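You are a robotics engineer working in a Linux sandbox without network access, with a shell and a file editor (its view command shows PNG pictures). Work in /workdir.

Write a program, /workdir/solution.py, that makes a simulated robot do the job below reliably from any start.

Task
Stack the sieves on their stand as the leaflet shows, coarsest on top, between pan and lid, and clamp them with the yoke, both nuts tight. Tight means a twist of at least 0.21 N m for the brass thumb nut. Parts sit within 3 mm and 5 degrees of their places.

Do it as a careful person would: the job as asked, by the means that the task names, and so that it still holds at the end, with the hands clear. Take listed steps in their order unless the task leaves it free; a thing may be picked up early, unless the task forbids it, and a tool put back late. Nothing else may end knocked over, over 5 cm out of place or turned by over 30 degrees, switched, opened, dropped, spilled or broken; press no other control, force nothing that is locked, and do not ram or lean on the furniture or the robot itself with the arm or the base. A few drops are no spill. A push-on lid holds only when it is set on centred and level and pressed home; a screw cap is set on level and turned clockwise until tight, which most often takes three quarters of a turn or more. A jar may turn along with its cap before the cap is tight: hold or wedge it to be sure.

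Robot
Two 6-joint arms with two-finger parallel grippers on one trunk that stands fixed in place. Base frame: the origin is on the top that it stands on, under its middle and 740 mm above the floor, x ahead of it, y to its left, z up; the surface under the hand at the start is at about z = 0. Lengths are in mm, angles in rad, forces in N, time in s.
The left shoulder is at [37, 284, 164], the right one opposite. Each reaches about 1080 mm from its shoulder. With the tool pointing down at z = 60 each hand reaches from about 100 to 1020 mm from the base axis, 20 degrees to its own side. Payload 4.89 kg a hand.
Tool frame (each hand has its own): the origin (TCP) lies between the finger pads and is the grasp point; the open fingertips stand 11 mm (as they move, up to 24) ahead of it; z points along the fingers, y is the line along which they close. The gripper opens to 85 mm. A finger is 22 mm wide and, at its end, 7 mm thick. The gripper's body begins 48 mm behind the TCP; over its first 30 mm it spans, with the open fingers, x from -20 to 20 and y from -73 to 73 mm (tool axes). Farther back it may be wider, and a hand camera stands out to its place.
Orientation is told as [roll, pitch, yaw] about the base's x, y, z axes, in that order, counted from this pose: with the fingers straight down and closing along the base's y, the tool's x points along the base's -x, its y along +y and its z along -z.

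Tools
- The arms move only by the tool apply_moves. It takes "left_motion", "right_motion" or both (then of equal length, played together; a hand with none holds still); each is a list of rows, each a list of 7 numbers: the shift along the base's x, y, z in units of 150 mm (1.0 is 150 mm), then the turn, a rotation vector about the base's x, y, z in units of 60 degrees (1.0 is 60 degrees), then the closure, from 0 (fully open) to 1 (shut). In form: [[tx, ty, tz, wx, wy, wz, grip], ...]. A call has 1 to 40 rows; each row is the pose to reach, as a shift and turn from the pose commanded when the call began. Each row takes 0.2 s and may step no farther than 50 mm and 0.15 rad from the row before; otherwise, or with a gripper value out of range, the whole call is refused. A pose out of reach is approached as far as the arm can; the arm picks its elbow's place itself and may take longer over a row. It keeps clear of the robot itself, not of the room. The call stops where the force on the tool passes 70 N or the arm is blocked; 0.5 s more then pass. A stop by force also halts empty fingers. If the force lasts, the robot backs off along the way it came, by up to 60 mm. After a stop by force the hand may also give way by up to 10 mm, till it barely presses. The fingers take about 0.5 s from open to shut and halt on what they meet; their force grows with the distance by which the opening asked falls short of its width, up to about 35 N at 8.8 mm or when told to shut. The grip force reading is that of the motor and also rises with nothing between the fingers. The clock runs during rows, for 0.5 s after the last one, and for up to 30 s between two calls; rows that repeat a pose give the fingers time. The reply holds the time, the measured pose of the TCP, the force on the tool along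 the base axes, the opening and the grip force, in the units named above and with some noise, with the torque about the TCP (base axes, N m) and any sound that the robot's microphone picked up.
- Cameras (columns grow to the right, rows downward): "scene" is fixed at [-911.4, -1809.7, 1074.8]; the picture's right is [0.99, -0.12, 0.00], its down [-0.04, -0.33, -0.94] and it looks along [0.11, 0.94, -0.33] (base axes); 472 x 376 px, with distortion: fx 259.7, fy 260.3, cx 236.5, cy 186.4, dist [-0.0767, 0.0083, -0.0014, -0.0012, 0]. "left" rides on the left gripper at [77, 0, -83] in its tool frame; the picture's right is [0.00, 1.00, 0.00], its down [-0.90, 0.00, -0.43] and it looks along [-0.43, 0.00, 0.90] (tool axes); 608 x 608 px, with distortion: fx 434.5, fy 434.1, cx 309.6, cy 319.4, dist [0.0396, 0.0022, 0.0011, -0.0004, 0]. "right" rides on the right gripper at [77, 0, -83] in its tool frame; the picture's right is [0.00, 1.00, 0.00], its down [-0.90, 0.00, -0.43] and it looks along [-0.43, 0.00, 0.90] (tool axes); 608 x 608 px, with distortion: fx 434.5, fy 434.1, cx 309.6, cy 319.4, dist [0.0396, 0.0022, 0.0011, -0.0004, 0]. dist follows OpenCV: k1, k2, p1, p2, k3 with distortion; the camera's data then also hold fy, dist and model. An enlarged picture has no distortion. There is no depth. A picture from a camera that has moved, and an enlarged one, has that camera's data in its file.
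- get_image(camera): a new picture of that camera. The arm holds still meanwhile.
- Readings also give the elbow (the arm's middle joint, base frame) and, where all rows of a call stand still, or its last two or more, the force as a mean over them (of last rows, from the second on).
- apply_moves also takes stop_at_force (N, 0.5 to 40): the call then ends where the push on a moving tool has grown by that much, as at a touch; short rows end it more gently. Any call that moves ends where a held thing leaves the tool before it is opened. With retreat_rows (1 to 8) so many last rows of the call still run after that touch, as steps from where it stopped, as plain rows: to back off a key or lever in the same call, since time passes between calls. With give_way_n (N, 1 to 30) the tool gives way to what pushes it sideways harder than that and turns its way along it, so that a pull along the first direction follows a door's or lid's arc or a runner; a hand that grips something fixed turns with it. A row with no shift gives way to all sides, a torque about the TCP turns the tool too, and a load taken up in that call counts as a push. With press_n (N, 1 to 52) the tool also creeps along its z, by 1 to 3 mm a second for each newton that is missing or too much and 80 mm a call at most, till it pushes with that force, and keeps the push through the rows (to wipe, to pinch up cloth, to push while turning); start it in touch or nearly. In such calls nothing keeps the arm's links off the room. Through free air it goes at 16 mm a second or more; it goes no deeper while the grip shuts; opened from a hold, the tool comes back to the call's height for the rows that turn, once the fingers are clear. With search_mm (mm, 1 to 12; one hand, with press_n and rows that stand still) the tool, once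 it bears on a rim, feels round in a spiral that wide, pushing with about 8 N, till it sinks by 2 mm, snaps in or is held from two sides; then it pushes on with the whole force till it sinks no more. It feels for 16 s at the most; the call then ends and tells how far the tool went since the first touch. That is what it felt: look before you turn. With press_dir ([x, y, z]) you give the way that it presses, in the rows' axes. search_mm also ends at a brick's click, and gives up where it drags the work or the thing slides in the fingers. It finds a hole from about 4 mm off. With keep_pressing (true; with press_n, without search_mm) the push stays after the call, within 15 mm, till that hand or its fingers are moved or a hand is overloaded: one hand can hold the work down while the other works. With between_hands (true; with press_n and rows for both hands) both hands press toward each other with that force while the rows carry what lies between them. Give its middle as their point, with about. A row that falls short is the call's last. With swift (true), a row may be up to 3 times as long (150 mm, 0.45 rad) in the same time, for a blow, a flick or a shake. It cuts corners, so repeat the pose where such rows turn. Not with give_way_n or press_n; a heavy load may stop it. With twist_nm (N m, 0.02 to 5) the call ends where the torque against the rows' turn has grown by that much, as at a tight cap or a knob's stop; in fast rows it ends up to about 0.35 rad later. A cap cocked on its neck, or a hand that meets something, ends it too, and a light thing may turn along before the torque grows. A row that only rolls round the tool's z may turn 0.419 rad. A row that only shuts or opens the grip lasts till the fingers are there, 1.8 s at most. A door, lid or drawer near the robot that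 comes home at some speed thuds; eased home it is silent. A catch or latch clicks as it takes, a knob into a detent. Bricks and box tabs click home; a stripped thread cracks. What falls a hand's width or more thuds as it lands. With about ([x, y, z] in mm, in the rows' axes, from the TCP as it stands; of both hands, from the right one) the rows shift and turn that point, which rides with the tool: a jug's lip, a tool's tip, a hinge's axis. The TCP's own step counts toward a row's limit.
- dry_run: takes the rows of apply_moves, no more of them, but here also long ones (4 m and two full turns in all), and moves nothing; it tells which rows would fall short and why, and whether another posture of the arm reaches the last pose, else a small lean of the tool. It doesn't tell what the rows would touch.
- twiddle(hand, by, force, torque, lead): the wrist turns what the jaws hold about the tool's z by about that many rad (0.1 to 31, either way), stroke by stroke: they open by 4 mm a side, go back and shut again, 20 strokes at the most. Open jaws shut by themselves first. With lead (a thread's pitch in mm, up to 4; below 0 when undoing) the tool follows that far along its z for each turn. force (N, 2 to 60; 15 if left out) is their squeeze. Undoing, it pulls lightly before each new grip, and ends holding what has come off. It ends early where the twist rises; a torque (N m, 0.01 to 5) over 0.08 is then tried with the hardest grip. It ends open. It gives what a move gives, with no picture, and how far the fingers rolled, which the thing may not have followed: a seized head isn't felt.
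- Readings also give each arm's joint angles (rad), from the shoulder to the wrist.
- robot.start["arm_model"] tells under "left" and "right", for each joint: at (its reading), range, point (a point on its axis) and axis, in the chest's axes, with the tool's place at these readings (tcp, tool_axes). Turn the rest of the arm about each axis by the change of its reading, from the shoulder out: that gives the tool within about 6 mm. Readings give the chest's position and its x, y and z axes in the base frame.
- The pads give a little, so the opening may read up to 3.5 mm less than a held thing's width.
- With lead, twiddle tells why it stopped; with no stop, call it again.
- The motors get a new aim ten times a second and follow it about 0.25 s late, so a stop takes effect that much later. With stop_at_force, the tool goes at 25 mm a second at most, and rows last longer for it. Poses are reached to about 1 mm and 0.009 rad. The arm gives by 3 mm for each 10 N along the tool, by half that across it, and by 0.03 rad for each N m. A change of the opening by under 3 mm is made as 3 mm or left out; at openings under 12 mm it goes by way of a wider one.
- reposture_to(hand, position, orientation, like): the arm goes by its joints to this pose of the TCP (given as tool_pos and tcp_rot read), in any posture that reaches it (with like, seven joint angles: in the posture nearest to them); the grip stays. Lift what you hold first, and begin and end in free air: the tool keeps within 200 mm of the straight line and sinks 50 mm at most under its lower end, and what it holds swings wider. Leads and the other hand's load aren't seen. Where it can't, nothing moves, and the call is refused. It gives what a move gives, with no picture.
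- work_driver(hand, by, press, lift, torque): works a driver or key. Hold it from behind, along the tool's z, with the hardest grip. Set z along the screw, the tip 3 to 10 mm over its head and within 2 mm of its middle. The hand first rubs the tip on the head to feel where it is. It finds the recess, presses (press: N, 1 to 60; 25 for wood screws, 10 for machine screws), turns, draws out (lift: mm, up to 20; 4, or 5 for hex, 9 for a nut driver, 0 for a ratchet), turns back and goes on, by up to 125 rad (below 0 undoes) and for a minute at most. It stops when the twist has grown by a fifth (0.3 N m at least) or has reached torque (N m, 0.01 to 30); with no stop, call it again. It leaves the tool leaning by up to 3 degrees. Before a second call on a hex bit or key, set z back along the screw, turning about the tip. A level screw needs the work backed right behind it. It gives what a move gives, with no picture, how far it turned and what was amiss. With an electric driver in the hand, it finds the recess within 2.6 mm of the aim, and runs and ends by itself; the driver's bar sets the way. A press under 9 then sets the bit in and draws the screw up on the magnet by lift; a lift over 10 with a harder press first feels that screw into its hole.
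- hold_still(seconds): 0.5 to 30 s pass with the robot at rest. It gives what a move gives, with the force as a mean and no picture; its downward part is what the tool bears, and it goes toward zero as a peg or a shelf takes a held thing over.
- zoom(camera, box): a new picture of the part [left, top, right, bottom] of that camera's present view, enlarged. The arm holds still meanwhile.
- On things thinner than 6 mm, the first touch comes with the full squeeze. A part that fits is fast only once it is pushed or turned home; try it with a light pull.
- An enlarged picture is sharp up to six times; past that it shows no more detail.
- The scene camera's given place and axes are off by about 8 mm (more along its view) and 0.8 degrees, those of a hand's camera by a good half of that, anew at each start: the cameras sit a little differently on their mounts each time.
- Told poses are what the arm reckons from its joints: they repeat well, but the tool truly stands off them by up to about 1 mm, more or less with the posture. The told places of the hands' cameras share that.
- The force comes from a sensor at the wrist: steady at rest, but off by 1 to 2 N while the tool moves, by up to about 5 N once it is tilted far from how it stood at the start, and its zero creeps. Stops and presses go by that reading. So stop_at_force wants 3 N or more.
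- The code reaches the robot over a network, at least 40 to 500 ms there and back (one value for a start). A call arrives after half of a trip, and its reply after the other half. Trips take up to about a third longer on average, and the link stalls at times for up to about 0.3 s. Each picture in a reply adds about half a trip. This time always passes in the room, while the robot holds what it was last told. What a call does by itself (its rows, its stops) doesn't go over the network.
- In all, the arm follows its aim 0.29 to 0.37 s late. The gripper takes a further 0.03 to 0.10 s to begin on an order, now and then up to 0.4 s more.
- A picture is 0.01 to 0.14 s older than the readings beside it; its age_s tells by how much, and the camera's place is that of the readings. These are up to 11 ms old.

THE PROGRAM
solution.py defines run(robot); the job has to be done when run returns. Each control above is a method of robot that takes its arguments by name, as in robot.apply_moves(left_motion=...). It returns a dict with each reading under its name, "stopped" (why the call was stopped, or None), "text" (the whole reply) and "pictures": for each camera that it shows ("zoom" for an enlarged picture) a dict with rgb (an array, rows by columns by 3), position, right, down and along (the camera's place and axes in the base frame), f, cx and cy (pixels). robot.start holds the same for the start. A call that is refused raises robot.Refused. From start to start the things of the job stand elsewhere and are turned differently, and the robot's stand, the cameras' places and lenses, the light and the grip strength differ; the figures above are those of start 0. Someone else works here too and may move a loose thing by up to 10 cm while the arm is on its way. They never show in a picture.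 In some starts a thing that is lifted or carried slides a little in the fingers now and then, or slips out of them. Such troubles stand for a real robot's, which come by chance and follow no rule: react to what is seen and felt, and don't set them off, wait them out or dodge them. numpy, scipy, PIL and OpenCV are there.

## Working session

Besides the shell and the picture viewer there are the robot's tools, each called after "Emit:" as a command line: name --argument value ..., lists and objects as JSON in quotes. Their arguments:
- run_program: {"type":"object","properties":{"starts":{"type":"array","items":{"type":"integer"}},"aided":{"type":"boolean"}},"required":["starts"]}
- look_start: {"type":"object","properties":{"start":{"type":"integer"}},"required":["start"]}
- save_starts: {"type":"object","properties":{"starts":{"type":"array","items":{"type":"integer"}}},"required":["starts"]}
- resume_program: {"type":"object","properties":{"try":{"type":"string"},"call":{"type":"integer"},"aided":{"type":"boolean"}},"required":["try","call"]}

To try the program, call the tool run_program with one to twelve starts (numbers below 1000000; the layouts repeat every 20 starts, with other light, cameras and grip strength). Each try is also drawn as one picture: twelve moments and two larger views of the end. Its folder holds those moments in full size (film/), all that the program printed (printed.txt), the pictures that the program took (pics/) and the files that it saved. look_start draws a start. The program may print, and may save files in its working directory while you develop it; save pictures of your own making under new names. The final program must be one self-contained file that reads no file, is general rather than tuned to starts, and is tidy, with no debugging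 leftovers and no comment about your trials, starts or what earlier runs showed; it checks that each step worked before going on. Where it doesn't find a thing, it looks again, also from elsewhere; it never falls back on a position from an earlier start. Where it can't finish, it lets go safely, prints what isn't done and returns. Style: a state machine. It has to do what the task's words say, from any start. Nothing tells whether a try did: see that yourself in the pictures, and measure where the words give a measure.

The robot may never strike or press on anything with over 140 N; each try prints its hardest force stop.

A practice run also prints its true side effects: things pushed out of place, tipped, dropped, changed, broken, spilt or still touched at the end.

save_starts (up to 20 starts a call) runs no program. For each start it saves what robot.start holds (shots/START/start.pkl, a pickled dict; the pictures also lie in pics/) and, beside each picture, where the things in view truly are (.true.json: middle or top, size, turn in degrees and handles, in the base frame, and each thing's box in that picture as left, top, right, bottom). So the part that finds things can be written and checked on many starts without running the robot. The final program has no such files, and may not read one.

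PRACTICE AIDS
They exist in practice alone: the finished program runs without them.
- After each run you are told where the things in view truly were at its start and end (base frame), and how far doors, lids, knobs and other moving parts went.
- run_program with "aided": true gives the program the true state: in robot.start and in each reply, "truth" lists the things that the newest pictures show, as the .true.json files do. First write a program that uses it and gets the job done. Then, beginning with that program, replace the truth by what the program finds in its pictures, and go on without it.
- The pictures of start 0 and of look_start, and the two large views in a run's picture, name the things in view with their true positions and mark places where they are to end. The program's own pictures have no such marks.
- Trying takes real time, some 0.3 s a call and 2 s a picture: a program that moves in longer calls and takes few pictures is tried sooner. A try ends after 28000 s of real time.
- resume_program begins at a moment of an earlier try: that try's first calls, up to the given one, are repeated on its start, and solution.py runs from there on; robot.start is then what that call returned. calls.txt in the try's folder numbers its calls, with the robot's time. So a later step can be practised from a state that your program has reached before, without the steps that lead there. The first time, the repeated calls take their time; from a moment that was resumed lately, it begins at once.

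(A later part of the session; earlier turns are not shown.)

```bash
cd /workdir && cat src/g_job.py; cat dev/tail.py dev/load.py dev/build.sh
```

```text
# ---------------------------------------------------------------- the job

HOVER = 38.0            # height of the last look over the grip
TIGHT = 0.35            # N m asked of each nut, with a margin over the 0.21 that counts as tight
TRIES_PER_PART = 8


class GiveUp(Exception):
    """The job can't be finished."""


class Job:
    """A state machine: each state is a method that does one step, checks it, and returns the next state."""

    def __init__(self, robot):
        self.robot = robot
        self.hands = [Hand(robot, "right"), Hand(robot, "left")]
        self.hand = self.hands[0]
        self.parts = make_parts()
        self.done = 0           # how many parts are in their places
        self.tries = {part: 0 for part in self.parts}
        self.failed_grips = []
        self.spots = []         # flat places where parts have stood
        self.backdrop = np.empty((0, 3))
        self.plan = self.source = self.held = self.first_held = self.first_seen = None
        self.tight = False

    def run(self):
        state = self.survey
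        setbacks = 0
        while state:
            try:
                state = state()
            except (Setback, self.robot.Refused) as trouble:
                print(f"{state.__name__}: {trouble}")
                setbacks += 1
                if state == self.finish:
                    break
                state = self.recover if setbacks < 40 else self.finish
            except GiveUp as trouble:
                print(trouble)
                state = self.finish
        missing = [part.name for part in self.parts[self.done:]] + ["tightening the nuts"] * (not self.tight)
        print("Not done: " + ", ".join(missing) if missing else "The stack is built and clamped.")

    # ---- helpers

    @property
    def part(self):
        return self.parts[self.done]

    def use(self, hand):
        for other in self.hands:
            if other is not hand:
                other.park()
        self.hand = hand
        return hand

    def hands_for(self, point):
        """Both hands, the one on point's side of the stand first."""
        return self.hands if point[1] < self.hands[0].stand.p[1] + 60 else self.hands[::-1]

    def stack_top(self):
        below = self.parts[min(self.done, 8) - 1]
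        return below.seat.p[2] + min(below.height, WALL_HEIGHT) if self.done else RING_TOP

    def obstacles(self, hand):
        """Points on everything but the present part that the hand could run into."""
        rods = [ring_points(4, z, 4) + rod for rod in RODS for z in np.arange(ROD_TOP, BASE_TOP, -8)]
        base = grid([0, 0, BASE_TOP], BASE_SIZE / 2 + 1, 10)
        built = [part.seat(part.hull()) for part in self.parts[:self.done]]
        waiting = [part.pose(part.hull()) for part in self.parts[self.done + 1:] if part.pose and part.name != "second nut"]
        return np.vstack([hand.stand(np.vstack(rods + [base] + built))] + waiting + self.other_nut())

    def other_nut(self):
        nut = self.parts[-1]
        return [nut.pose(nut.hull())] if nut.pose and nut is not self.part else []

    def hide_stack(self, view, hand):
        if self.done:
            top = max(part.seat.p[2] + part.height for part in self.parts[:min(self.done, 6)])
            view.hide(hand.stand(np.vstack([ring_points(RIM + 2, z) for z in (BASE_TOP, top + 3)])))
        if self.done > 7:
            view.hide(hand.stand(self.parts[7].seat(self.parts[7].hull())))

    def note_waiting_parts(self, view, reach):
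        """Updates where the parts that still wait are, as far as this view shows them."""
        seen = []
        for part in self.parts[self.done:]:
            if reach and not (part.pose and view.within(part.pose.p)):
                continue
            if isinstance(part, Nut):
                for nut in seen:
                    view.hide(nut.pose(nut.hull()))
            pose = sight_part(view, part, *((part.pose.p, reach) if reach else WORK_AREA), part.rest)
            if pose:
                part.pose = pose
                seen += [part] * isinstance(part, Nut)

    def shift_stand(self, hand, pose):
        """Takes on a new pose of the stand as seen by this hand."""
        change = pose @ hand.stand.inverse()
        for each in self.hands:
            each.stand = change @ each.stand

    # ---- getting to know the place

    def survey(self):
        for hand in self.hands:
            hand.move(raised(hand.pose, 420))
        for hand in self.hands:
            hand.move(upright([290, 240 * hand.side, 420], 0))
        for x, y in ((290, 240), (330, 20), (260, -100), (420, 100), (420, -100)):
            for hand in self.hands:
                if y != 240:
                    self.use(hand).travel(upright([x, y * hand.side, 420], 0))
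                stand = sight_stand(hand.look())
                if stand:
                    for each in self.hands:
                        each.stand = stand
                    return self.calibrate
        raise GiveUp("The stand is nowhere to be seen.")

    def calibrate(self):
        """Each camera looks straight down both rods, the hand turned differently each time."""
        for hand in self.hands[::-1]:
            self.use(hand)
            near, far = sorted(RODS, key=lambda rod: -hand.side * hand.stand(rod)[1])
            sightings = []
            for rod, yaw, height in ((near, 0, 290), (near, -90, 265), (far, 0, 290), (far, 90, 265)):
                yaw = hand.stand.yaw + np.pi + rad(yaw) * hand.side
                hand.move(raised(hand.camera_at(hand.stand(rod), yaw, height), 0))
                view = hand.look()
                ring, share = fit(view, RING, home_in(view, RING, hand.stand, 24, 3), [5, 5, 10, 0, 0, 0], 2)
                if share < 0.5:
                    raise Setback("the stand's ring isn't where it was")
                due = hand.stand(rod + ROD_TOP * UP)
                tip = sight_rod(hand.zoom(view, due, 20), due, 16)
                to_camera = view.camera.inverse()
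                sightings.append((view.told, to_camera(ring(RING_TOP * UP)), RING_TOP * UP, 0.7))
                if tip is not None:
                    sightings.append((view.told, to_camera(tip), rod + ROD_TOP * UP, 0.0))
                hand.mount, hand.stand, miss = solve_mount(sightings, hand.stand)
            if len(sightings) < 7 or miss > 1.5:
                raise Setback(f"the {hand.name} camera's views of the stand disagree")
            self.hands[0].stand = self.hands[0].stand if hand is self.hands[0] else hand.stand
            hand.travel(upright(hand.stand.p + [-15, 240 * hand.side, 400], 0))
            self.note_waiting_parts(hand.look(), None)
        known = [part for part in self.parts if part.pose]
        self.spots = [part.pose.p for part in known if isinstance(part, Dish)]
        # The leaflet leans back behind the trays: the hands keep out of that strip.
        rear = max([part.pose.p[0] + RIM for part in known] + [self.hand.stand.p[0] + 190]) + 25
        self.backdrop = np.array([[rear + 0.2 * z, y, z] for y in range(-600, 601, 20) for z in range(0, 281, 20)])
        return self.next_part

    # ---- one part after the other

    def next_part(self):
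        if self.done == len(self.parts):
            return self.tighten
        self.tries[self.part] += 1
        if self.tries[self.part] > TRIES_PER_PART:
            raise GiveUp(f"The {self.part.name} won't go into its place.")
        return self.find

    def find(self):
        """Looks for the part where it was last seen, then all over the table."""
        part, stand = self.part, self.hands[0].stand.p
        places = [part.pose.p] if part.pose else []
        sweep = [stand + [x, y, 0] for x in (40, 170, -80) for y in (0, 170, -170, 340, -340, 480, -480)]
        places += sorted(sweep, key=lambda p: np.linalg.norm((p - (places + [stand])[0])[:2]))
        for place in places:
            pose = self.look_for(part, place)
            if pose and np.linalg.norm((pose.p - place)[:2]) > 45:
                pose = self.look_for(part, pose.p)
            if pose:
                part.pose = pose
                return self.read_label if part.labelled else self.choose_grip
        raise GiveUp(f"The {part.name} is nowhere to be seen.")

    def look_for(self, part, place):
        hand = self.use(self.hands_for(place)[0])
        view = hand.look_at(place, distance=140 if part.labelled else 80)
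        if view is None:
            return None
        for centre, reach, height in ((place, 40, max(place[2], part.rest)), (place, 220, part.rest),
                                      (hand.stand.p, 110, BASE_TOP), (hand.stand.p, 100, self.stack_top() - 4)):
            pose = sight_part(view, part, centre, reach, height)
            if pose and not self.is_placed_nut(hand, pose):
                pose = sight_part(hand.zoom(view, pose.p + part.height / 2 * UP, part.radius + 15), part, pose.p, 12, pose.p[2]) or None
                if pose:
                    part.pose = pose
                    self.note_neighbours(view)
                    return pose
        return None

    def is_placed_nut(self, hand, pose):
        return self.done == 9 and np.linalg.norm(hand.stand(self.parts[8].seat.p) - pose.p) < 25

    def note_neighbours(self, view):
        view.hide(self.part.pose(self.part.hull()))
        for part in self.parts[self.done + 1:]:
            if part.pose and np.linalg.norm(part.pose.p - self.part.pose.p) < 300 and view.within(part.pose.p):
                part.pose = sight_part(view, part, part.pose.p, 110, part.rest) or part.pose

    def read_label(self):
        part, hand = self.part, self.hand
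        for side in rad([180, 90, -90, 0, 135, -135]):
            view = hand.look_at(part.pose.p, side)
            if view:
                close = hand.zoom(view, part.pose.p + 20 * UP, RIM + 15)
                pose = sight_part(close, part, part.pose.p, 12, part.pose.p[2])
                if pose is None and side == np.pi:
                    raise Setback(f"the {part.name} has gone from where it stood")
                labelled = pose and sight_label(close, pose)
                if labelled:
                    part.pose = labelled
                    return self.choose_grip
        print(f"The label of the {part.name} doesn't show.")
        return self.choose_grip

    def choose_grip(self):
        """Picks a way to the part's seat; if there is none, one to a spot where it can be taken better."""
        part = self.part
        hands = self.hands_for(part.pose.p)
        spots = sorted(self.spots, key=lambda p: np.linalg.norm(p - part.pose.p))
        if part.pose.p[2] < part.rest + 3 and part.labelled:
            spots.insert(0, part.pose.p)
        options = [(hand, None) for hand in hands] + [(hands[0], spot) for spot in spots if self.is_free(spot)][:3]
        for hand, spot in options:
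            goal = hand.stand @ part.seat if spot is None else self.spare_pose(spot)
            candidates = list(plans(hand, part, goal, part.labelled, self.obstacles(hand), self.backdrop))
            candidates.sort(key=lambda plan: plan.cost + 8 * self.failed_grips.count((part, plan.key)))
            for plan in candidates[:12]:
                pick, place = part.pose @ plan.pick @ plan.grip, goal @ plan.place @ plan.grip
                way = [raised(pick, SAFE_HEIGHT), pick.shifted(-2 * UP), raised(pick, SAFE_HEIGHT), raised(place, SAFE_HEIGHT), place]
                if plan.cost < 45 and hand.can_reach(*way):
                    plan.to_seat = spot is None
                    self.plan = plan
                    return self.approach
        raise Setback(f"no grip on the {part.name} is in reach")

    def is_free(self, spot):
        others = [part.pose(part.hull()) for part in self.parts[self.done + 1:] if part.pose]
        return all(np.linalg.norm((points - spot)[:, :2], axis=1).min() > min(self.part.radius, RIM) + 8 for points in others)

    def spare_pose(self, spot):
        return Pose.level(spot, self.hands[0].stand.yaw + self.part.seat.yaw)

    def approach(self):
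        """Hovers over the grip and looks once more."""
        part, plan = self.part, self.plan
        hand = self.use(plan.hand)
        hand.opening = part.opening
        hand.travel((part.pose @ plan.pick @ plan.grip).shifted(HOVER * UP))
        view = hand.look()
        pose, share = measure(view, part, home_in(view, part.outline, part.pose, 8, 2))
        if share < 0.8 * part.agreement or np.linalg.norm((pose.p - part.pose.p)[:2]) > 7:
            raise Setback(f"the {part.name} isn't where it was")
        part.pose = pose
        self.source = pose @ plan.pick
        return self.grip

    def grip(self):
        part, plan, hand = self.part, self.plan, self.hand
        self.failed_grips.append((part, plan.key))
        goal = self.source @ plan.grip
        hand.settle(raised(goal, goal.p[2] + HOVER - 8), 0.8)
        hand.lower(hand.pose.p[2] - goal.p[2], 8, step=5)
        if hand.pose.p[2] > goal.p[2] + 2.5:
            raise Setback(f"the fingers didn't get down to the {part.name}")
        hand.set_opening(0)
        if not self.holds():
            raise Setback(f"the fingers closed to {hand.width} mm, not on the {part.name}")
        self.first_held = self.held = plan.grip.inverse()
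        self.first_held.p[[0, 2]] = (hand.pose.inverse() @ self.source).p[[0, 2]]
        self.first_seen = sight_held(hand.look(), part, hand.pose, self.held)
        if self.first_seen is None:
            raise Setback(f"the {part.name} doesn't show between the fingers")
        return self.carry if plan.to_seat else self.set_aside

    def holds(self):
        return self.hand.opening == 0 and abs(self.hand.width - self.part.width) < 2.5

    def check_hold(self, view):
        """Measures how the part has slid since it was gripped; too much is a setback."""
        part, hand = self.part, self.hand
        seen = self.holds() and sight_held(view, part, hand.pose, self.held @ self.first_held.inverse() @ self.first_seen)
        if not seen:
            raise Setback(f"the {part.name} has slipped from its grip")
        slip = seen @ self.first_seen.inverse()
        swing = np.linalg.norm(rotvec(slip.R))
        shift = np.linalg.norm(seen.p - self.first_seen.p)
        self.held = slip @ self.first_held if swing > rad(1) or shift > 1.0 else self.first_held
        if swing > rad(12) or shift > 9:
            raise Setback(f"the {part.name} has slid too far in the fingers")

    def landing(self):
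        """The tool's pose with the part set into its place."""
        part = self.part
        return (self.hand.stand @ part.seat @ self.plan.place).shifted(part.thread * UP) @ self.held.inverse()

    def carry(self):
        """Brings the part over its seat and checks that the stand is still there."""
        part, hand = self.part, self.hand
        hand.move(hand.pose.shifted(30 * UP), step=10)
        hand.travel(raised(self.landing(), SAFE_HEIGHT), step=30)
        view = hand.look()
        self.check_hold(view)
        view.hide((hand.pose @ self.held)(part.hull()))
        self.hide_stack(view, hand)
        stand = sight_base(view, hand.stand, 12)
        if stand is None:
            raise Setback("the stand isn't where it was")
        change = hand.stand.inverse() @ stand
        if np.linalg.norm(change.p) > 2.5 or abs(change.yaw) > rad(1):
            self.shift_stand(hand, stand)
        return self.aim

    def aim(self):
        """Brings the part to just over its seat; for the yoke and the nuts the rod is sighted on the way."""
        part, hand = self.part, self.hand
        self.offset = np.zeros(3)
        if isinstance(part, (Yoke, Nut)):
            above = self.landing().shifted((part.entry + 12) * UP)
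            rod = min(hand.stand(RODS + ROD_TOP * UP), key=lambda rod: np.linalg.norm(
                (rod - above([60 * isinstance(part, Yoke), 0, 0]))[:2]))
            if isinstance(part, Yoke):
                hand.move(above.shifted(30 * hand.stand.R[:, 0]), step=20)
            else:
                hand.move(above.shifted((rod - above(hand.eye.nudged(hand.mount).p)) * [1, 1, 0]), step=20)
            tip = sight_rod(hand.zoom(hand.look(), rod, 14), rod, 4)
            if tip is not None:
                self.offset = tip - rod
        else:
            hand.move(raised(self.landing(), hand.pose.p[2]))
        hand.move(self.landing().shifted(self.offset + (part.entry + 10) * UP), step=20)
        self.check_hold(hand.look())
        return self.seat

    def seat(self):
        part, hand = self.part, self.hand
        goal = self.landing().shifted(self.offset)
        hand.settle(goal.shifted((part.entry + 2) * UP), 0.3 if isinstance(part, (Yoke, Nut)) else 0.6)
        touched = hand.lower(hand.pose.p[2] - goal.p[2] + 4, 6, step=2)
        if hand.pose.p[2] > goal.p[2] + 2:
            hand.play([np.zeros(6)], press_n=8, press_dir=[0, 0, -1], search_mm=4)
            touched = True
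        if not self.holds() or hand.pose.p[2] > goal.p[2] + 2 or not touched:
            raise Setback(f"the {part.name} didn't go home")
        self.let_go()
        return self.run_down if isinstance(part, Nut) else self.inspect

    def let_go(self):
        self.part.pose = self.hand.pose @ self.held @ self.plan.pick.inverse()
        self.hand.set_opening(self.part.opening)
        self.held = None

    def inspect(self):
        """Looks whether the part sits right; if not, it is taken up again."""
        part, hand = self.part, self.hand
        hand.move(raised(hand.pose, SAFE_HEIGHT))
        due = hand.stand @ part.seat
        view = hand.look_at(due.p, hand.stand.yaw, 130 if part.labelled else 60)
        close = view and hand.zoom(view, due.p + part.height * UP, part.radius + 12)
        pose = close and sight_part(close, part, due.p, 12, due.p[2])
        if not pose:
            raise Setback(f"the {part.name} doesn't show in its place")
        labelled = part.labelled and sight_label(close, pose)
        error = due.inverse() @ (labelled or pose)
        twist = abs(error.yaw) if labelled else 0
        if np.linalg.norm(error.p[:2]) > 2.5 or abs(error.p[2]) > 3 or error.tilt > rad(3) or twist > rad(3.5):
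            raise Setback(f"the {part.name} sits {np.round(error.p, 1)} mm and {np.degrees(max(twist, error.tilt)):.0f} degrees off")
        self.done += 1
        return self.next_part

    def set_aside(self):
        """Sets the part down on a flat spot, to be taken anew."""
        hand = self.hand
        hand.move(hand.pose.shifted(45 * UP), step=10)
        self.put_down(self.plan.destination @ self.plan.place)
        return self.next_part

    def put_down(self, pose):
        hand = self.hand
        goal = pose @ self.held.inverse()
        if np.linalg.norm((goal.p - hand.pose.p)[:2]) > 5 or np.linalg.norm(rotvec(goal.R @ hand.pose.R.T)) > 0.1:
            hand.travel(goal.shifted(45 * UP), step=30)
        elif hand.pose.p[2] > goal.p[2] + 45:
            hand.move(goal.shifted(45 * UP), step=30)
        hand.lower(hand.pose.p[2] - goal.p[2] + 10, 5)
        self.let_go()

    def recover(self):
        """Puts back whatever is in the hand and starts on the part afresh."""
        hand = self.hand
        if hand.stand is None or not self.spots:
            return self.survey
        if self.done < len(self.parts) and self.held and self.holds():
            self.put_down(self.source)
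        self.held = None
        if hand.opening == 0:
            hand.set_opening(self.part.opening)
        hand.move(raised(hand.pose, SAFE_HEIGHT))
        return self.next_part

    # ---- the nuts

    def screw(self, nut, by, torque):
        """Turns the nut on; tells how far the fingers rolled and whether the torque was reached."""
        hand = self.hand
        reply = hand.note(self.robot.twiddle(hand=hand.name, by=float(by), force=20, torque=torque, lead=THREAD_PITCH))
        hand.opening = Nut.opening
        return abs(float(reply["fingers rolled"])), "twist" in (hand.stopped or "")

    def over_nut(self, nut, height):
        """Puts the open fingers round a nut on its rod."""
        hand = self.hand
        centre = hand.stand(nut.seat.p) + nut.offset + height * UP
        goal = Pose(centre) @ next(nut.grips())[0]
        goal = upright(goal.p - 2.5 * UP, hand.bearing(goal)[0])
        hand.opening = Nut.opening
        if np.linalg.norm((hand.pose.p - goal.p)[:2]) > 15:
            hand.travel(goal.shifted(25 * UP))
        hand.settle(goal, 0.5)

    def run_down(self):
        """Runs the nut down to just above the yoke, so that neither nut tips it."""
        nut = self.part
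        nut.offset = self.offset
        self.over_nut(nut, nut.thread)
        left = 2 * np.pi * (nut.thread - 0.7) / THREAD_PITCH
        while left > 1:
            rolled, snug = self.screw(nut, min(left, 16), 0.08)
            left -= max(rolled, 1)
            if snug:
                break
        self.done += 1
        return self.next_part

    def tighten(self):
        """Takes the nuts in turn, first snug, then tight, till both hold the torque."""
        hand = self.use(self.hand)
        second, first = self.parts[-1], self.parts[-2]
        for nut, torque in ((second, 0.1), (first, TIGHT), (second, TIGHT), (first, TIGHT)):
            self.over_nut(nut, 0)
            if not any(self.screw(nut, 12, torque)[1] for _ in range(3)):
                raise GiveUp(f"The {nut.name} doesn't get tight.")
        self.tight = True
        return self.finish

    def finish(self):
        """Lets go of everything and takes the hands away."""
        hand = self.hand
        if self.held and self.holds():
            self.put_down(self.source)
        if hand.opening == 0:
            hand.set_opening(Yoke.opening)
        for hand in self.hands:
            hand.park()
        return None


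def run(robot):
    Job(robot).run()


# ======== development wrapper
import pickle as _pk, io as _io, sys as _sys, traceback as _tb, time as _tm, builtins as _bi
_LOG = []; _TXT = []; _TRUTH = {}; _CLK = [0]
def log(*a):
    _TXT.append(f"{_CLK[0]:6.1f} #{len(_LOG)} " + " ".join(str(np.round(x, 2)) if isinstance(x, (np.ndarray, float, np.floating)) else str(x) for x in a))
def print(*a):
    log("PRINT", *a); _bi.print(f"{_CLK[0]:.0f}s", *[str(x)[:110] for x in a])
class _Proxy:
    def __init__(s, r): s.r = r; s.start = r.start; s.Refused = r.Refused
    def __getattr__(s, n):
        def call(**k):
            rep = getattr(s.r, n)(**k); _CLK[0] = rep.get("clock", _CLK[0])
            keep = dict(rep); keep["pictures"] = {c: {**p, "rgb": cv2.imencode(".png", p["rgb"])[1]} for c, p in rep.get("pictures", {}).items()}
            _LOG.append((n, k, keep))
            if rep.get("truth") and n not in ("dry_run",): _TRUTH["now"] = rep["truth"]
            if n in ("twiddle",) or rep.get("stopped") or "search_mm" in k:
                h = k.get("hand") or ("left" if "left_motion" in k else "right")
                log("  ", n, {a: b for a, b in k.items() if "motion" not in a}, rep.get("stopped"), rep.get(h + "_tool_pos"), "F", rep.get(h + "_force"), "w", rep.get(h + "_width"),
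                    [l for l in rep["text"].split("\n") if not l.startswith(("left", "right", "chest", "clock", "stopped"))])
            return rep
        return call
def _truth(name):
    key = "nut" if "nut" in name else name
    return [(t["centre"], t["yaw"], t["tilt"]) for t in _TRUTH.get("now", []) if key in t["name"] and "leaflet" not in t["name"]]
def _desc(p): return "None" if p is None else f"{np.round(p.p, 1)} yaw {np.degrees(p.yaw):.1f} tilt {np.degrees(p.tilt):.1f}"
def _wrap(name):
    f = getattr(Job, name)
    def g(s, *a):
        part = s.parts[min(s.done, 9)]; t = _tm.process_time()
        try:
            return f(s, *a)
        finally:
            x = ""
            if name in ("find", "read_label", "approach"): x = _desc(part.pose)
            if name == "calibrate": x = [(np.round(h.mount * [1, 1, 1, 1e3, 1e3, 1e3], 1).tolist(), _desc(h.stand)) for h in s.hands], _truth("stand"), [p.name for p in s.parts if not p.pose]
            if name == "choose_grip" and s.plan: x = f"{s.plan.key} cost {s.plan.cost:.1f} seat {getattr(s.plan,'to_seat',None)}"
            if name in ("grip", "carry", "aim") and s.held: x = f"held {np.round(s.held.p - s.plan.grip.inverse().p, 1)} {np.round(np.degrees(rotvec(s.held.R @ s.plan.grip.R)), 1)} at {_desc(s.hand.pose @ s.held)} w {s.hand.width}" + (f" off {np.round(s.offset,2)}" if name == "aim" else "")
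            log(name.upper(), part.name, x, "T", _truth(part.name), f"cpu {_tm.process_time() - t:.1f}")
    g.__name__ = name
    setattr(Job, name, g)
for _n in "survey calibrate find read_label choose_grip approach grip carry aim seat inspect set_aside recover run_down tighten finish".split(): _wrap(_n)
def _spy(name, fmt):
    f = globals()[name]
    def g(*a):
        r = f(*a); log("    ." + name, fmt(r, *a)); return r
    globals()[name] = g
_spy("sight_held", lambda r, v, p, t, h: None if r is None else f"{np.round(r.p - h.p, 2)} {np.round(np.degrees(rotvec(r.R @ h.R.T)), 1)}")
_spy("sight_base", lambda r, v, n, *a: None if r is None else f"{np.round(r.p - n.p, 2)} {np.degrees(wrap(r.yaw - n.yaw)):.2f}")
_spy("sight_rod", lambda r, v, n, *a: None if r is None else np.round(r - n, 2))
_spy("solve_mount", lambda r, *a: f"{np.round(r[0] * [1,1,1,1e3,1e3,1e3], 1)} miss {r[2]:.2f}")
_spy("sight_label", lambda r, *a: _desc(r))
def run(robot):
    try:
        if "_EXPERIMENT" in globals(): _EXPERIMENT(_Proxy(robot))
        else: Job(_Proxy(robot)).run()
    except Exception:
        print(_tb.format_exc()[-100:]); log(_tb.format_exc())
    open("log.txt", "w").write("\n".join(_TXT) + "\n"); _pk.dump(dict(start=robot.start, calls=_LOG), open("calls.pkl", "wb"))
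import glob,pickle,sys
exec(''.join(open(f).read() for f in sorted(glob.glob('/workdir/src/[a-z]_*.py'))))
def toolpose(pos,rot): return Pose(pos,Rotation.from_euler('xyz',rot).as_matrix()@FINGERS_DOWN)
def data(run):
    d=pickle.load(open(f'/workdir/runs/{run}/data.pkl','rb')); return d if isinstance(d,dict) else dict(data=d,T={})
def view(q,mount=np.zeros(6),w=None): return View(q['pic'],toolpose(q['pos'],q['rot']),w if w is not None else (q.get('w') or 85),mount)
def montage(ims,out,cols,S=None):
    if S: ims=[cv2.resize(i,(S,S*i.shape[0]//i.shape[1]),interpolation=cv2.INTER_AREA) for i in ims]
    h,w=ims[0].shape[:2]; W=np.zeros((h*((len(ims)+cols-1)//cols),w*cols,3),np.uint8)
    for i,im in enumerate(ims): W[i//cols*h:i//cols*h+h,i%cols*w:i%cols*w+w]=im
    cv2.imwrite(out,W[...,::-1])
def rgb8(a): return np.clip(np.nan_to_num(a)*130,0,255).astype(np.uint8)
DBG=0
STARTS=[3,5,6,7,8,9,11,13,15,19]
#!/bin/sh
cd /workdir; cat src/[a-z]_*.py > solution.py
[ "$1" = final ] || cat dev/tail.py $1 >> solution.py
python3 -c "import ast;ast.parse(open('solution.py').read())" && wc -l solution.py
```

```bash
cd /workdir && cut -c1-260 runs/014_start21/log.txt | head -150
```

```text
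   7.3 #5     .sight_base [-1.37  0.84  0.  ] 1.67
   7.3 #5 SURVEY pan  T [([320.0, -260.0, 22.0], -86.0, 0)] cpu 0.4
  12.5 #9     .sight_rod [-2.26  4.28  0.  ]
  12.5 #9     .solve_mount [-0.1 -6.5 14.1 -2.4 -3.8 -2.7] miss 0.27
  16.9 #12     .sight_rod [7.33 7.25 0.  ]
  16.9 #12     .solve_mount [-0.4 -0.3 17.2 -4.  -4.2 -1.8] miss 0.19
  21.6 #15     .sight_rod [-0.1   0.39  0.  ]
  21.6 #15     .solve_mount [-0.6 -0.4 17.2 -4.1 -4.4 -1.1] miss 0.36
  26.0 #18     .sight_rod [-0.13  0.08  0.  ]
  26.0 #18     .solve_mount [-0.6 -0.4 17.2 -4.  -4.1 -1.1] miss 0.39
  42.5 #25     .sight_rod [-16.01  10.14   0.  ]
  42.5 #25     .solve_mount [-0.6 -3.3  7.9 13.  59.9 20.8] miss 1.41
  46.7 #28     .sight_rod [-15.39   5.83   0.  ]
  46.7 #28     .solve_mount [ -6.4 -23.9  -2.3 -84.2  49.   -2.2] miss 2.75
  52.2 #31     .sight_rod [ 11.06 -14.9    0.  ]
  52.2 #31     .solve_mount [  3.1 -25.9  -6.6 -88.6   8.5   1.4] miss 6.53
  56.8 #34     .sight_rod [  7.35 -15.96   0.  ]
  56.8 #34     .solve_mount [  -1.3  -30.8   -6.1 -104.2   24.8  -12.3] miss 6.54
  56.8 #34 CALIBRATE pan ([([-1.3, -30.8, -6.1, -104.2, 24.8, -12.3], '[319.1 -56.8   0. ] yaw 157.0 tilt 0.0'), ([-0.6, -0.4, 17.2, -4.0, -4.1, -1.1], '[318.6 -55.8   0. ] yaw -176.9 tilt 0.0')], [([318.0, -55.0, 112.0], -87.0, 0)], ['pan', 'green sieve', 'li
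  56.8 #34 PRINT calibrate: the right camera's views of the stand disagree
  56.8 #34 RECOVER pan  T [([320.0, -260.0, 22.0], -86.0, 0)] cpu 0.0
  67.3 #39     .sight_base None
  67.3 #39     .sight_base [ 0.65 -2.75  0.  ] -1.08
  67.3 #39 SURVEY pan  T [([320.0, -260.0, 22.0], -86.0, 0)] cpu 0.5
  72.8 #43     .sight_rod [-10.08  -7.54   0.  ]
  72.8 #43     .solve_mount [ 0.2 -5.8 14.  -5.5 -1.7 -2.8] miss 0.25
  77.2 #46     .sight_rod [6.95 5.36 0.  ]
  77.2 #46     .solve_mount [-0.9 -0.4 17.  -3.9 -2.8 -2.1] miss 0.27
  81.7 #49     .sight_rod [-0.21 -0.17  0.  ]
  81.7 #49     .solve_mount [-0.8 -0.5 17.1 -4.1 -3.6 -1.1] miss 0.20
  86.4 #52     .sight_rod [-0.13 -0.28  0.  ]
  86.4 #52     .solve_mount [-0.9 -0.4 17.2 -3.9 -3.4 -1.4] miss 0.17
 103.5 #59     .sight_rod [-9.23  8.61  0.  ]
 103.5 #59     .solve_mount [ -0.6  -4.    8.3 -19.1  44.7  30.7] miss 1.24
 108.2 #62     .sight_rod [ -7.96 -14.95   0.  ]
 108.2 #62     .solve_mount [-10.9  -0.2   8.4  -7.7  43.8  24.3] miss 1.55
 112.3 #65     .sight_rod [10.02 -8.49  0.  ]
 112.3 #65     .solve_mount [ -4.3  -2.7   4.8 -17.8  24.8   7.8] miss 6.80
 116.7 #68     .sight_rod [-4.67  3.54  0.  ]
 116.7 #68     .solve_mount [ -2.5  -1.6   5.3 -12.7  26.5   4.5] miss 7.08
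 116.7 #68 CALIBRATE pan ([([-2.5, -1.6, 5.3, -12.7, 26.5, 4.5], '[319.4 -53.5   0. ] yaw -172.1 tilt 0.0'), ([-0.9, -0.4, 17.2, -3.9, -3.4, -1.4], '[318.5 -55.7   0. ] yaw -176.7 tilt 0.0')], [([318.0, -55.0, 112.0], -87.0, 0)], ['pan', 'green sieve', 'lid', 
 116.7 #68 PRINT calibrate: the right camera's views of the stand disagree
 116.7 #68 RECOVER pan  T [([320.0, -260.0, 22.0], -86.0, 0)] cpu 0.0
 125.8 #73     .sight_base [-0.79  2.46  0.  ] 1.76
 125.8 #73 SURVEY pan  T [([320.0, -260.0, 22.0], -86.0, 0)] cpu 0.4
 131.2 #77     .sight_rod [ 0.03 -8.04  0.  ]
 131.2 #77     .solve_mount [ 0.3 -6.2 13.9 -2.6 -1.3 -1.6] miss 0.24
 135.7 #80     .sight_rod [7.67 5.7  0.  ]
 135.7 #80     .solve_mount [-1.  -0.6 17.  -4.2 -2.6 -1. ] miss 0.21
 140.0 #83     .sight_rod [-0.44 -0.34  0.  ]
 140.0 #83     .solve_mount [-0.7 -0.5 17.2 -4.  -3.9 -0.5] miss 0.19
 144.3 #86     .sight_rod [ 0.14 -0.09  0.  ]
 144.3 #86     .solve_mount [-0.7 -0.5 17.2 -3.8 -3.7 -0.9] miss 0.17
 160.8 #93     .sight_rod [-1.92 -2.97  0.  ]
 160.8 #93     .solve_mount [ 0.2 -1.9  4.5 -0.9  3.9  2.2] miss 0.12
 165.2 #96     .sight_rod [9.29 1.36 0.  ]
 165.2 #96     .solve_mount [ 5.2  2.   6.1 -0.6  4.3  2. ] miss 0.23
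 169.5 #99     .sight_rod [ 0.09 -0.06  0.  ]
 169.5 #99     .solve_mount [5.3 2.2 6.  0.1 3.1 3.9] miss 0.36
 174.0 #102     .sight_rod [-0.13  0.55  0.  ]
 174.0 #102     .solve_mount [5.4 2.4 6.1 0.1 2.7 4.9] miss 0.40
 179.2 #105 CALIBRATE pan ([([5.4, 2.4, 6.1, 0.1, 2.7, 4.9], '[318.  -53.7   0. ] yaw -176.7 tilt 0.0'), ([-0.7, -0.5, 17.2, -3.8, -3.7, -0.9], '[318.5 -55.6   0. ] yaw -176.8 tilt 0.0')], [([318.0, -55.0, 112.0], -87.0, 0)], []) T [([320.0, -260.0, 22.0], -86
 185.6 #109 FIND pan [ 320.  -258.4    4.4] yaw 0.0 tilt 0.0 T [([320.0, -260.0, 22.0], -86.0, 0)] cpu 2.1
 185.6 #110 CHOOSE_GRIP pan ('right', 0, 23) cost 9.3 seat True T [([320.0, -260.0, 22.0], -86.0, 0)] cpu 0.7
 192.9 #113 APPROACH pan [ 319.6 -258.8    4. ] yaw 0.0 tilt 0.0 T [([320.0, -260.0, 22.0], -86.0, 0)] cpu 0.2
 198.0 #117     .sight_held [0.27 0.43 0.7 ] [0. 0. 0.]
 198.0 #117 GRIP pan held [ 0.5  0.  -0.4] [0. 0. 0.] at [ 319.6 -258.8    4. ] yaw -84.1 tilt 0.3 w 4.0 T [([320.0, -259.0, 22.0], -86.0, 0)] cpu 0.2
 205.9 #121     .sight_held [-1.1   0.36  0.63] [ 0. -0.  0.]
 205.9 #121     .sight_base [ 0.11 -0.09  0.  ] 0.15
 205.9 #121 CARRY pan held [-0.6  0.4  0.2] [ 0. -0.  0.] at [318.  -52.  253.4] yaw 3.3 tilt 0.1 w 4.0 T [([318.0, -53.0, 271.0], 1.0, 0)] cpu 0.3
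 210.8 #124     .sight_held [ 0.39 -0.21  0.43] [-0. -0.  0.]
 210.8 #124 AIM pan held [-0.2  0.2  0.6] [-0. -0.  0.] at [318.3 -53.7  40.9] yaw 3.3 tilt 0.2 w 4.0 off [0. 0. 0.] T [([319.0, -55.0, 58.0], 1.0, 1)] cpu 0.3
 214.8 #126    apply_moves {'stop_at_force': 6} stopped in row 7 (right hand): the force on the tool changed by as much as was asked; the commanded pose now lies on the row's line, as far along as the tool got [369.3, -51.2, 64.0] F [0.0, 0.5, -0.5] w 4.0 []
 216.0 #127 SEAT pan  T [([318.0, -55.0, 41.0], 2.0, 0)] cpu 0.0
 221.6 #132 INSPECT pan  T [([318.0, -55.0, 41.0], 2.0, 0)] cpu 0.3
 227.9 #137 FIND blue sieve [437.5 302.5   3.6] yaw 0.0 tilt 0.0 T [([437.0, 303.0, 22.0], -120.0, 0)] cpu 0.8
 230.8 #141     .sight_label [437.3 302.5   3.5] yaw 150.0 tilt 0.0
 230.8 #141 READ_LABEL blue sieve [437.3 302.5   3.5] yaw 150.0 tilt 0.0 T [([437.0, 303.0, 22.0], -120.0, 0)] cpu 0.3
 230.8 #142 CHOOSE_GRIP blue sieve ('left', 0, 0) cost 8.8 seat True T [([437.0, 303.0, 22.0], -120.0, 0)] cpu 0.5
 238.6 #145 APPROACH blue sieve [437.  302.1   3.9] yaw 150.0 tilt 0.0 T [([437.0, 303.0, 22.0], -120.0, 0)] cpu 0.2
 244.7 #150     .sight_held [-0.34  0.31  1.43] [0. 0. 0.]
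 244.7 #150 GRIP blue sieve held [-0.2  0.  -1.1] [0. 0. 0.] at [436.1 302.6   3.9] yaw 150.0 tilt 0.3 w 4.0 T [([436.0, 303.0, 22.0], -120.0, 0)] cpu 0.2
 252.8 #154     .sight_held [-0.33 -0.47 -0.04] [-0. -0.  0.]
 252.8 #154     .sight_base [ 0.05 -0.2   0.  ] 0.03
 252.8 #154 CARRY blue sieve held [-0.2  0.  -1.1] [0. 0. 0.] at [319.1 -55.3 255.3] yaw -176.7 tilt 0.4 w 4.0 T [([319.0, -55.0, 273.0], -87.0, 0)] cpu 0.4
 257.4 #157     .sight_held [-0.43 -0.36 -0.26] [0. 0. 0.]
 257.4 #157 AIM blue sieve held [-0.2  0.  -1.1] [0. 0. 0.] at [318.4 -55.9  68.3] yaw -176.7 tilt 0.3 w 4.0 off [0. 0. 0.] T [([318.0, -56.0, 85.0], -87.0, 0)] cpu 0.2
 261.4 #159    apply_moves {'stop_at_force': 6} stopped in row 7 (left hand): the force on the tool changed by as much as was asked; the commanded pose now lies on the row's line, as far along as the tool got [267.5, -58.4, 90.2] F [-1.0, 0.3, 1.5] w 4.0 []
 262.6 #160 SEAT blue sieve  T [([318.0, -56.0, 68.0], -88.0, 0)] cpu 0.0
 268.2 #165     .sight_label [318.5 -56.6  49.5] yaw -178.0 tilt 0.0
 268.2 #165 INSPECT blue sieve  T [([318.0, -56.0, 68.0], -88.0, 0)] cpu 0.4
 275.7 #170 FIND green sieve [ 454.1 -249.4    3.6] yaw 0.0 tilt 0.0 T [([454.0, -251.0, 22.0], -99.0, 0)] cpu 1.2
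 278.9 #174     .sight_label [ 453.8 -249.6    3.5] yaw 171.0 tilt 0.0
 278.9 #174 READ_LABEL green sieve [ 453.8 -249.6    3.5] yaw 171.0 tilt 0.0 T [([454.0, -251.0, 22.0], -99.0, 0)] cpu 0.3
 278.9 #175 CHOOSE_GRIP green sieve ('right', 2, 0) cost 12.3 seat True T [([454.0, -251.0, 22.0], -99.0, 0)] cpu 0.5
 285.8 #178 APPROACH green sieve [ 453.6 -249.8    3.5] yaw 171.0 tilt 0.0 T [([454.0, -251.0, 22.0], -99.0, 0)] cpu 0.2
 291.8 #183     .sight_held [-1.46  0.95  1.1 ] [ 0. -0. -0.]
 291.8 #183 GRIP green sieve held [0.4 0.  0.5] [0. 0. 0.] at [ 453.2 -249.8    3.5] yaw 171.1 tilt 0.2 w 4.0 T [([453.0, -250.0, 22.0], -98.0, 0)] cpu 0.3
 299.4 #187     .sight_held [ 0.5  -0.91  1.56] [ 0. -0. -0.]
 299.4 #187     .sight_base [0.03 0.26 0.  ] 0.15
 299.4 #187 CARRY green sieve held [ 0.9 -0.9  2. ] [ 0. -0. -0.] at [318.7 -54.2 250.6] yaw -176.9 tilt 0.4 w 3.6 T [([318.0, -55.0, 269.0], -82.0, 1)] cpu 0.3
 303.5 #190     .sight_held [-0.01  0.54  0.08] [ 0. -0. -0.]
 303.5 #190 AIM green sieve held [ 0.9 -0.4  2.1] [ 0. -0. -0.] at [317.2 -53.5  94.7] yaw -176.9 tilt 0.1 w 3.6 off [0. 0. 0.] T [([316.0, -54.0, 113.0], -82.0, 0)] cpu 0.3
 308.1 #193    apply_moves {'stop_at_force': 6} stopped in row 6 (right hand): the force on the tool changed by as much as was asked; the commanded pose now lies on the row's line, as far along as the tool got [266.4, -55.1, 125.0] F [0.7, 0.4, -2.2] w 3.6 []
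 314.1 #194    apply_moves {'press_n': 8, 'press_dir': [0, 0, -1], 'search_mm': 4} stopped in row 1 (right hand): it sank and bears again, or is held from two sides; the commanded pose is now the measured one [267.0, -55.8, 115.9] F [-0.8, 0.0, 0.9] w 4.0 ['th
 315.4 #195 SEAT green sieve  T [([320.0, -54.0, 98.0], -81.0, 10)] cpu 0.0
 320.8 #200     .sight_label [321.2 -49.5  80.6] yaw -172.0 tilt 9.6
 320.8 #200 INSPECT green sieve  T [([320.0, -54.0, 98.0], -81.0, 10)] cpu 0.3
 320.8 #200 PRINT inspect: the green sieve sits [-3.4 -4.   3.6] mm and 10 degrees off
 322.8 #201 RECOVER green sieve  T [([320.0, -54.0, 98.0], -81.0, 10)] cpu 0.0
 324.1 #205 FIND green sieve [321.1 -49.8  80.7] yaw 0.0 tilt 9.8 T [([320.0, -54.0, 98.0], -81.0, 10)] cpu 1.0
 327.1 #209     .sight_label [321.5 -49.7  80.6] yaw -172.0 tilt 9.7
 327.1 #209 READ_LABEL green sieve [321.5 -49.7  80.6] yaw -172.0 tilt 9.7 T [([320.0, -54.0, 98.0], -81.0, 10)] cpu 0.3
 327.1 #210 CHOOSE_GRIP green sieve ('right', 0, 15) cost 13.0 seat True T [([320.0, -54.0, 98.0], -81.0, 10)] cpu 0.5
 334.2 #213 APPROACH green sieve [321.2 -49.9  80.2] yaw -172.0 tilt 9.9 T [([320.0, -54.0, 98.0], -81.0, 10)] cpu 0.1
 339.3 #217     .sight_held [-0.64 -0.37 -0.8 ] [ 0. -0.  0.]
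 339.3 #217 GRIP green sieve held [ 0.1  0.  -0.4] [0. 0. 0.] at [321.8 -49.8  80.2] yaw 8.1 tilt 9.8 w 4.0 T [([320.0, -53.0, 98.0], -82.0, 10)] cpu 0.3
 344.7 #221     .sight_held [0.15 0.27 0.29] [-0.  0.  0.]
 344.7 #221     .sight_base [ 0.14 -0.23  0.  ] 0.10
 344.7 #221 CARRY green sieve held [ 0.1  0.  -0.4] [0. 0. 0.] at [317.3 -52.9 254.1] yaw 3.2 tilt 0.1 w 4.0 T [([318.0, -53.0, 272.0], -88.0, 0)] cpu 0.3
 348.9 #224     .sight_held [0.16 0.07 0.17] [-0.  0.  0.]
 348.9 #224 AIM green sieve held [ 0.1  0.  -0.4] [0. 0. 0.] at [317.6 -53.4  94.9] yaw 3.2 tilt 0.1 w 4.0 off [0. 0. 0.] T [([318.0, -54.0, 113.0], -88.0, 0)] cpu 0.2
 353.2 #226    apply_moves {'stop_at_force': 6} stopped in row 8 (right hand): the force on the tool changed by as much as was asked; the commanded pose now lies on the row's line, as far along as the tool got [369.7, -50.5, 116.6] F [-1.1, -0.5, -0.3] w 4.0 [
 354.4 #227 SEAT green sieve  T [([318.0, -54.0, 95.0], -87.0, 0)] cpu 0.0
 360.1 #232     .sight_label [318.4 -52.9  76.6] yaw -177.0 tilt 0.0
 360.1 #232 INSPECT green sieve  T [([318.0, -54.0, 95.0], -87.0, 0)] cpu 0.3
 367.7 #237 FIND yellow sieve [297.3 166.6   3.5] yaw 0.0 tilt 0.0 T [([297.0, 167.0, 22.0], -86.0, 0)] cpu 0.5
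 370.4 #241     .sight_label [297.4 166.6   3.8] yaw -176.0 tilt 0.0
 370.4 #241 READ_LABEL yellow sieve [297.4 166.6   3.8] yaw -176.0 tilt 0.0 T [([297.0, 167.0, 22.0], -86.0, 0)] cpu 0.3
 370.4 #242 CHOOSE_GRIP yellow sieve ('left', 0, 0) cost 6.7 seat True T [([297.0, 167.0, 22.0], -86.0, 0)] cpu 0.6
 377.4 #245 APPROACH yellow sieve [297.1 166.2   3.7] yaw -176.0 tilt 0.0 T [([297.0, 167.0, 22.0], -86.0, 0)] cpu 0.2
 382.9 #249     .sight_held [-1.44 -0.58 -0.56] [-0.  0.  0.]
 382.9 #249 GRIP yellow sieve held [ 1.1  0.  -0.6] [0. 0. 0.] at [297.7 166.2   3.7] yaw -176.4 tilt 0.2 w 4.0 T [([297.0, 166.0, 22.0], -88.0, 0)] cpu 0.3
 387.0 #251    apply_moves {} stopped in row 5 (left hand): the held thing left the tool; the commanded pose is now the measured one [246.0, 162.8, 209.7] F [-0.6, -0.1, 0.2] w 0.0 []
 387.0 #251 CARRY yellow sieve held [ 1.1  0.  -0.6] [0. 0. 0.] at [297.2 167.  169.3] yaw -176.4 tilt 0.2 w 0.0 T [([270.0, 164.0, 22.0], -88.0, 0)] cpu 0.0
 387.0 #251 PRINT carry: the left hand was stopped: stopped in row 5 (left hand): the held thing left the tool; the commanded pose is now the measured one
 389.8 #253 RECOVER yellow sieve  T [([270.0, 164.0, 22.0], -88.0, 0)] cpu 0.0
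 393.2 #257 FIND yellow sieve [270.7 163.7   3.8] yaw 0.0 tilt 0.0 T [([270.0, 164.0, 22.0], -88.0, 0)] cpu 0.5
 395.8 #261     .sight_label [270.7 163.9   3.8] yaw -178.0 tilt 0.0
 395.8 #261 READ_LABEL yellow sieve [270.7 163.9   3.8] yaw -178.0 tilt 0.0 T [([270.0, 164.0, 22.0], -88.0, 0)] cpu 0.3
 395.8 #262 CHOOSE_GRIP yellow sieve ('left', 2, 15) cost 7.0 seat True T [([270.0, 164.0, 22.0], -88.0, 0)] cpu 0.5
 402.7 #265 APPROACH yellow sieve [270.3 163.2   3.7] yaw -178.0 tilt 0.0 T [([270.0, 164.0, 22.0], -88.0, 0)] cpu 0.2
 409.0 #270     .sight_held [-0.35  0.57 -0.69] [-0.  0.  0.]
 409.0 #270 GRIP yellow sieve held [-0.1  0.  -0.3] [0. 0. 0.] at [270.8 163.2   3.7] yaw 2.2 tilt 0.1 w 4.0 T [([271.0, 164.0, 22.0], -87.0, 0)] cpu 0.2
 415.9 #274     .sight_held [ 0.32 -0.05  0.68] [0. 0. 0.]
 415.9 #274     .sight_base [0.09 0.05 0.  ] 0.00
 415.9 #274 CARRY yellow sieve held [-0.1  0.  -0.3] [0. 0. 0.] at [318.6 -56.  253.5] yaw 3.2 tilt 0.3 w 4.0 T [([319.0, -55.0, 271.0], -86.0, 0)] cpu 0.3
 419.8 #277     .sight_held [-0.26 -0.02  0.61] [ 0. -0.  0.]
 419.8 #277 AIM yellow sieve held [-0.1  0.  -0.3] [0. 0. 0.] at [318.4 -55.3 122. ] yaw 3.2 tilt 0.3 w 4.0 off [0. 0. 0.] T [([319.0, -55.0, 140.0], -86.0, 0)] cpu 0.3
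 423.9 #279    apply_moves {'stop_at_force': 6} stopped in row 7 (left hand): the force on the tool changed by as much as was asked; the commanded pose now lies on the row's line, as far along as the tool got [369.9, -52.6, 144.7] F [-0.3, -0.2, 0.7] w 4.0 []
```

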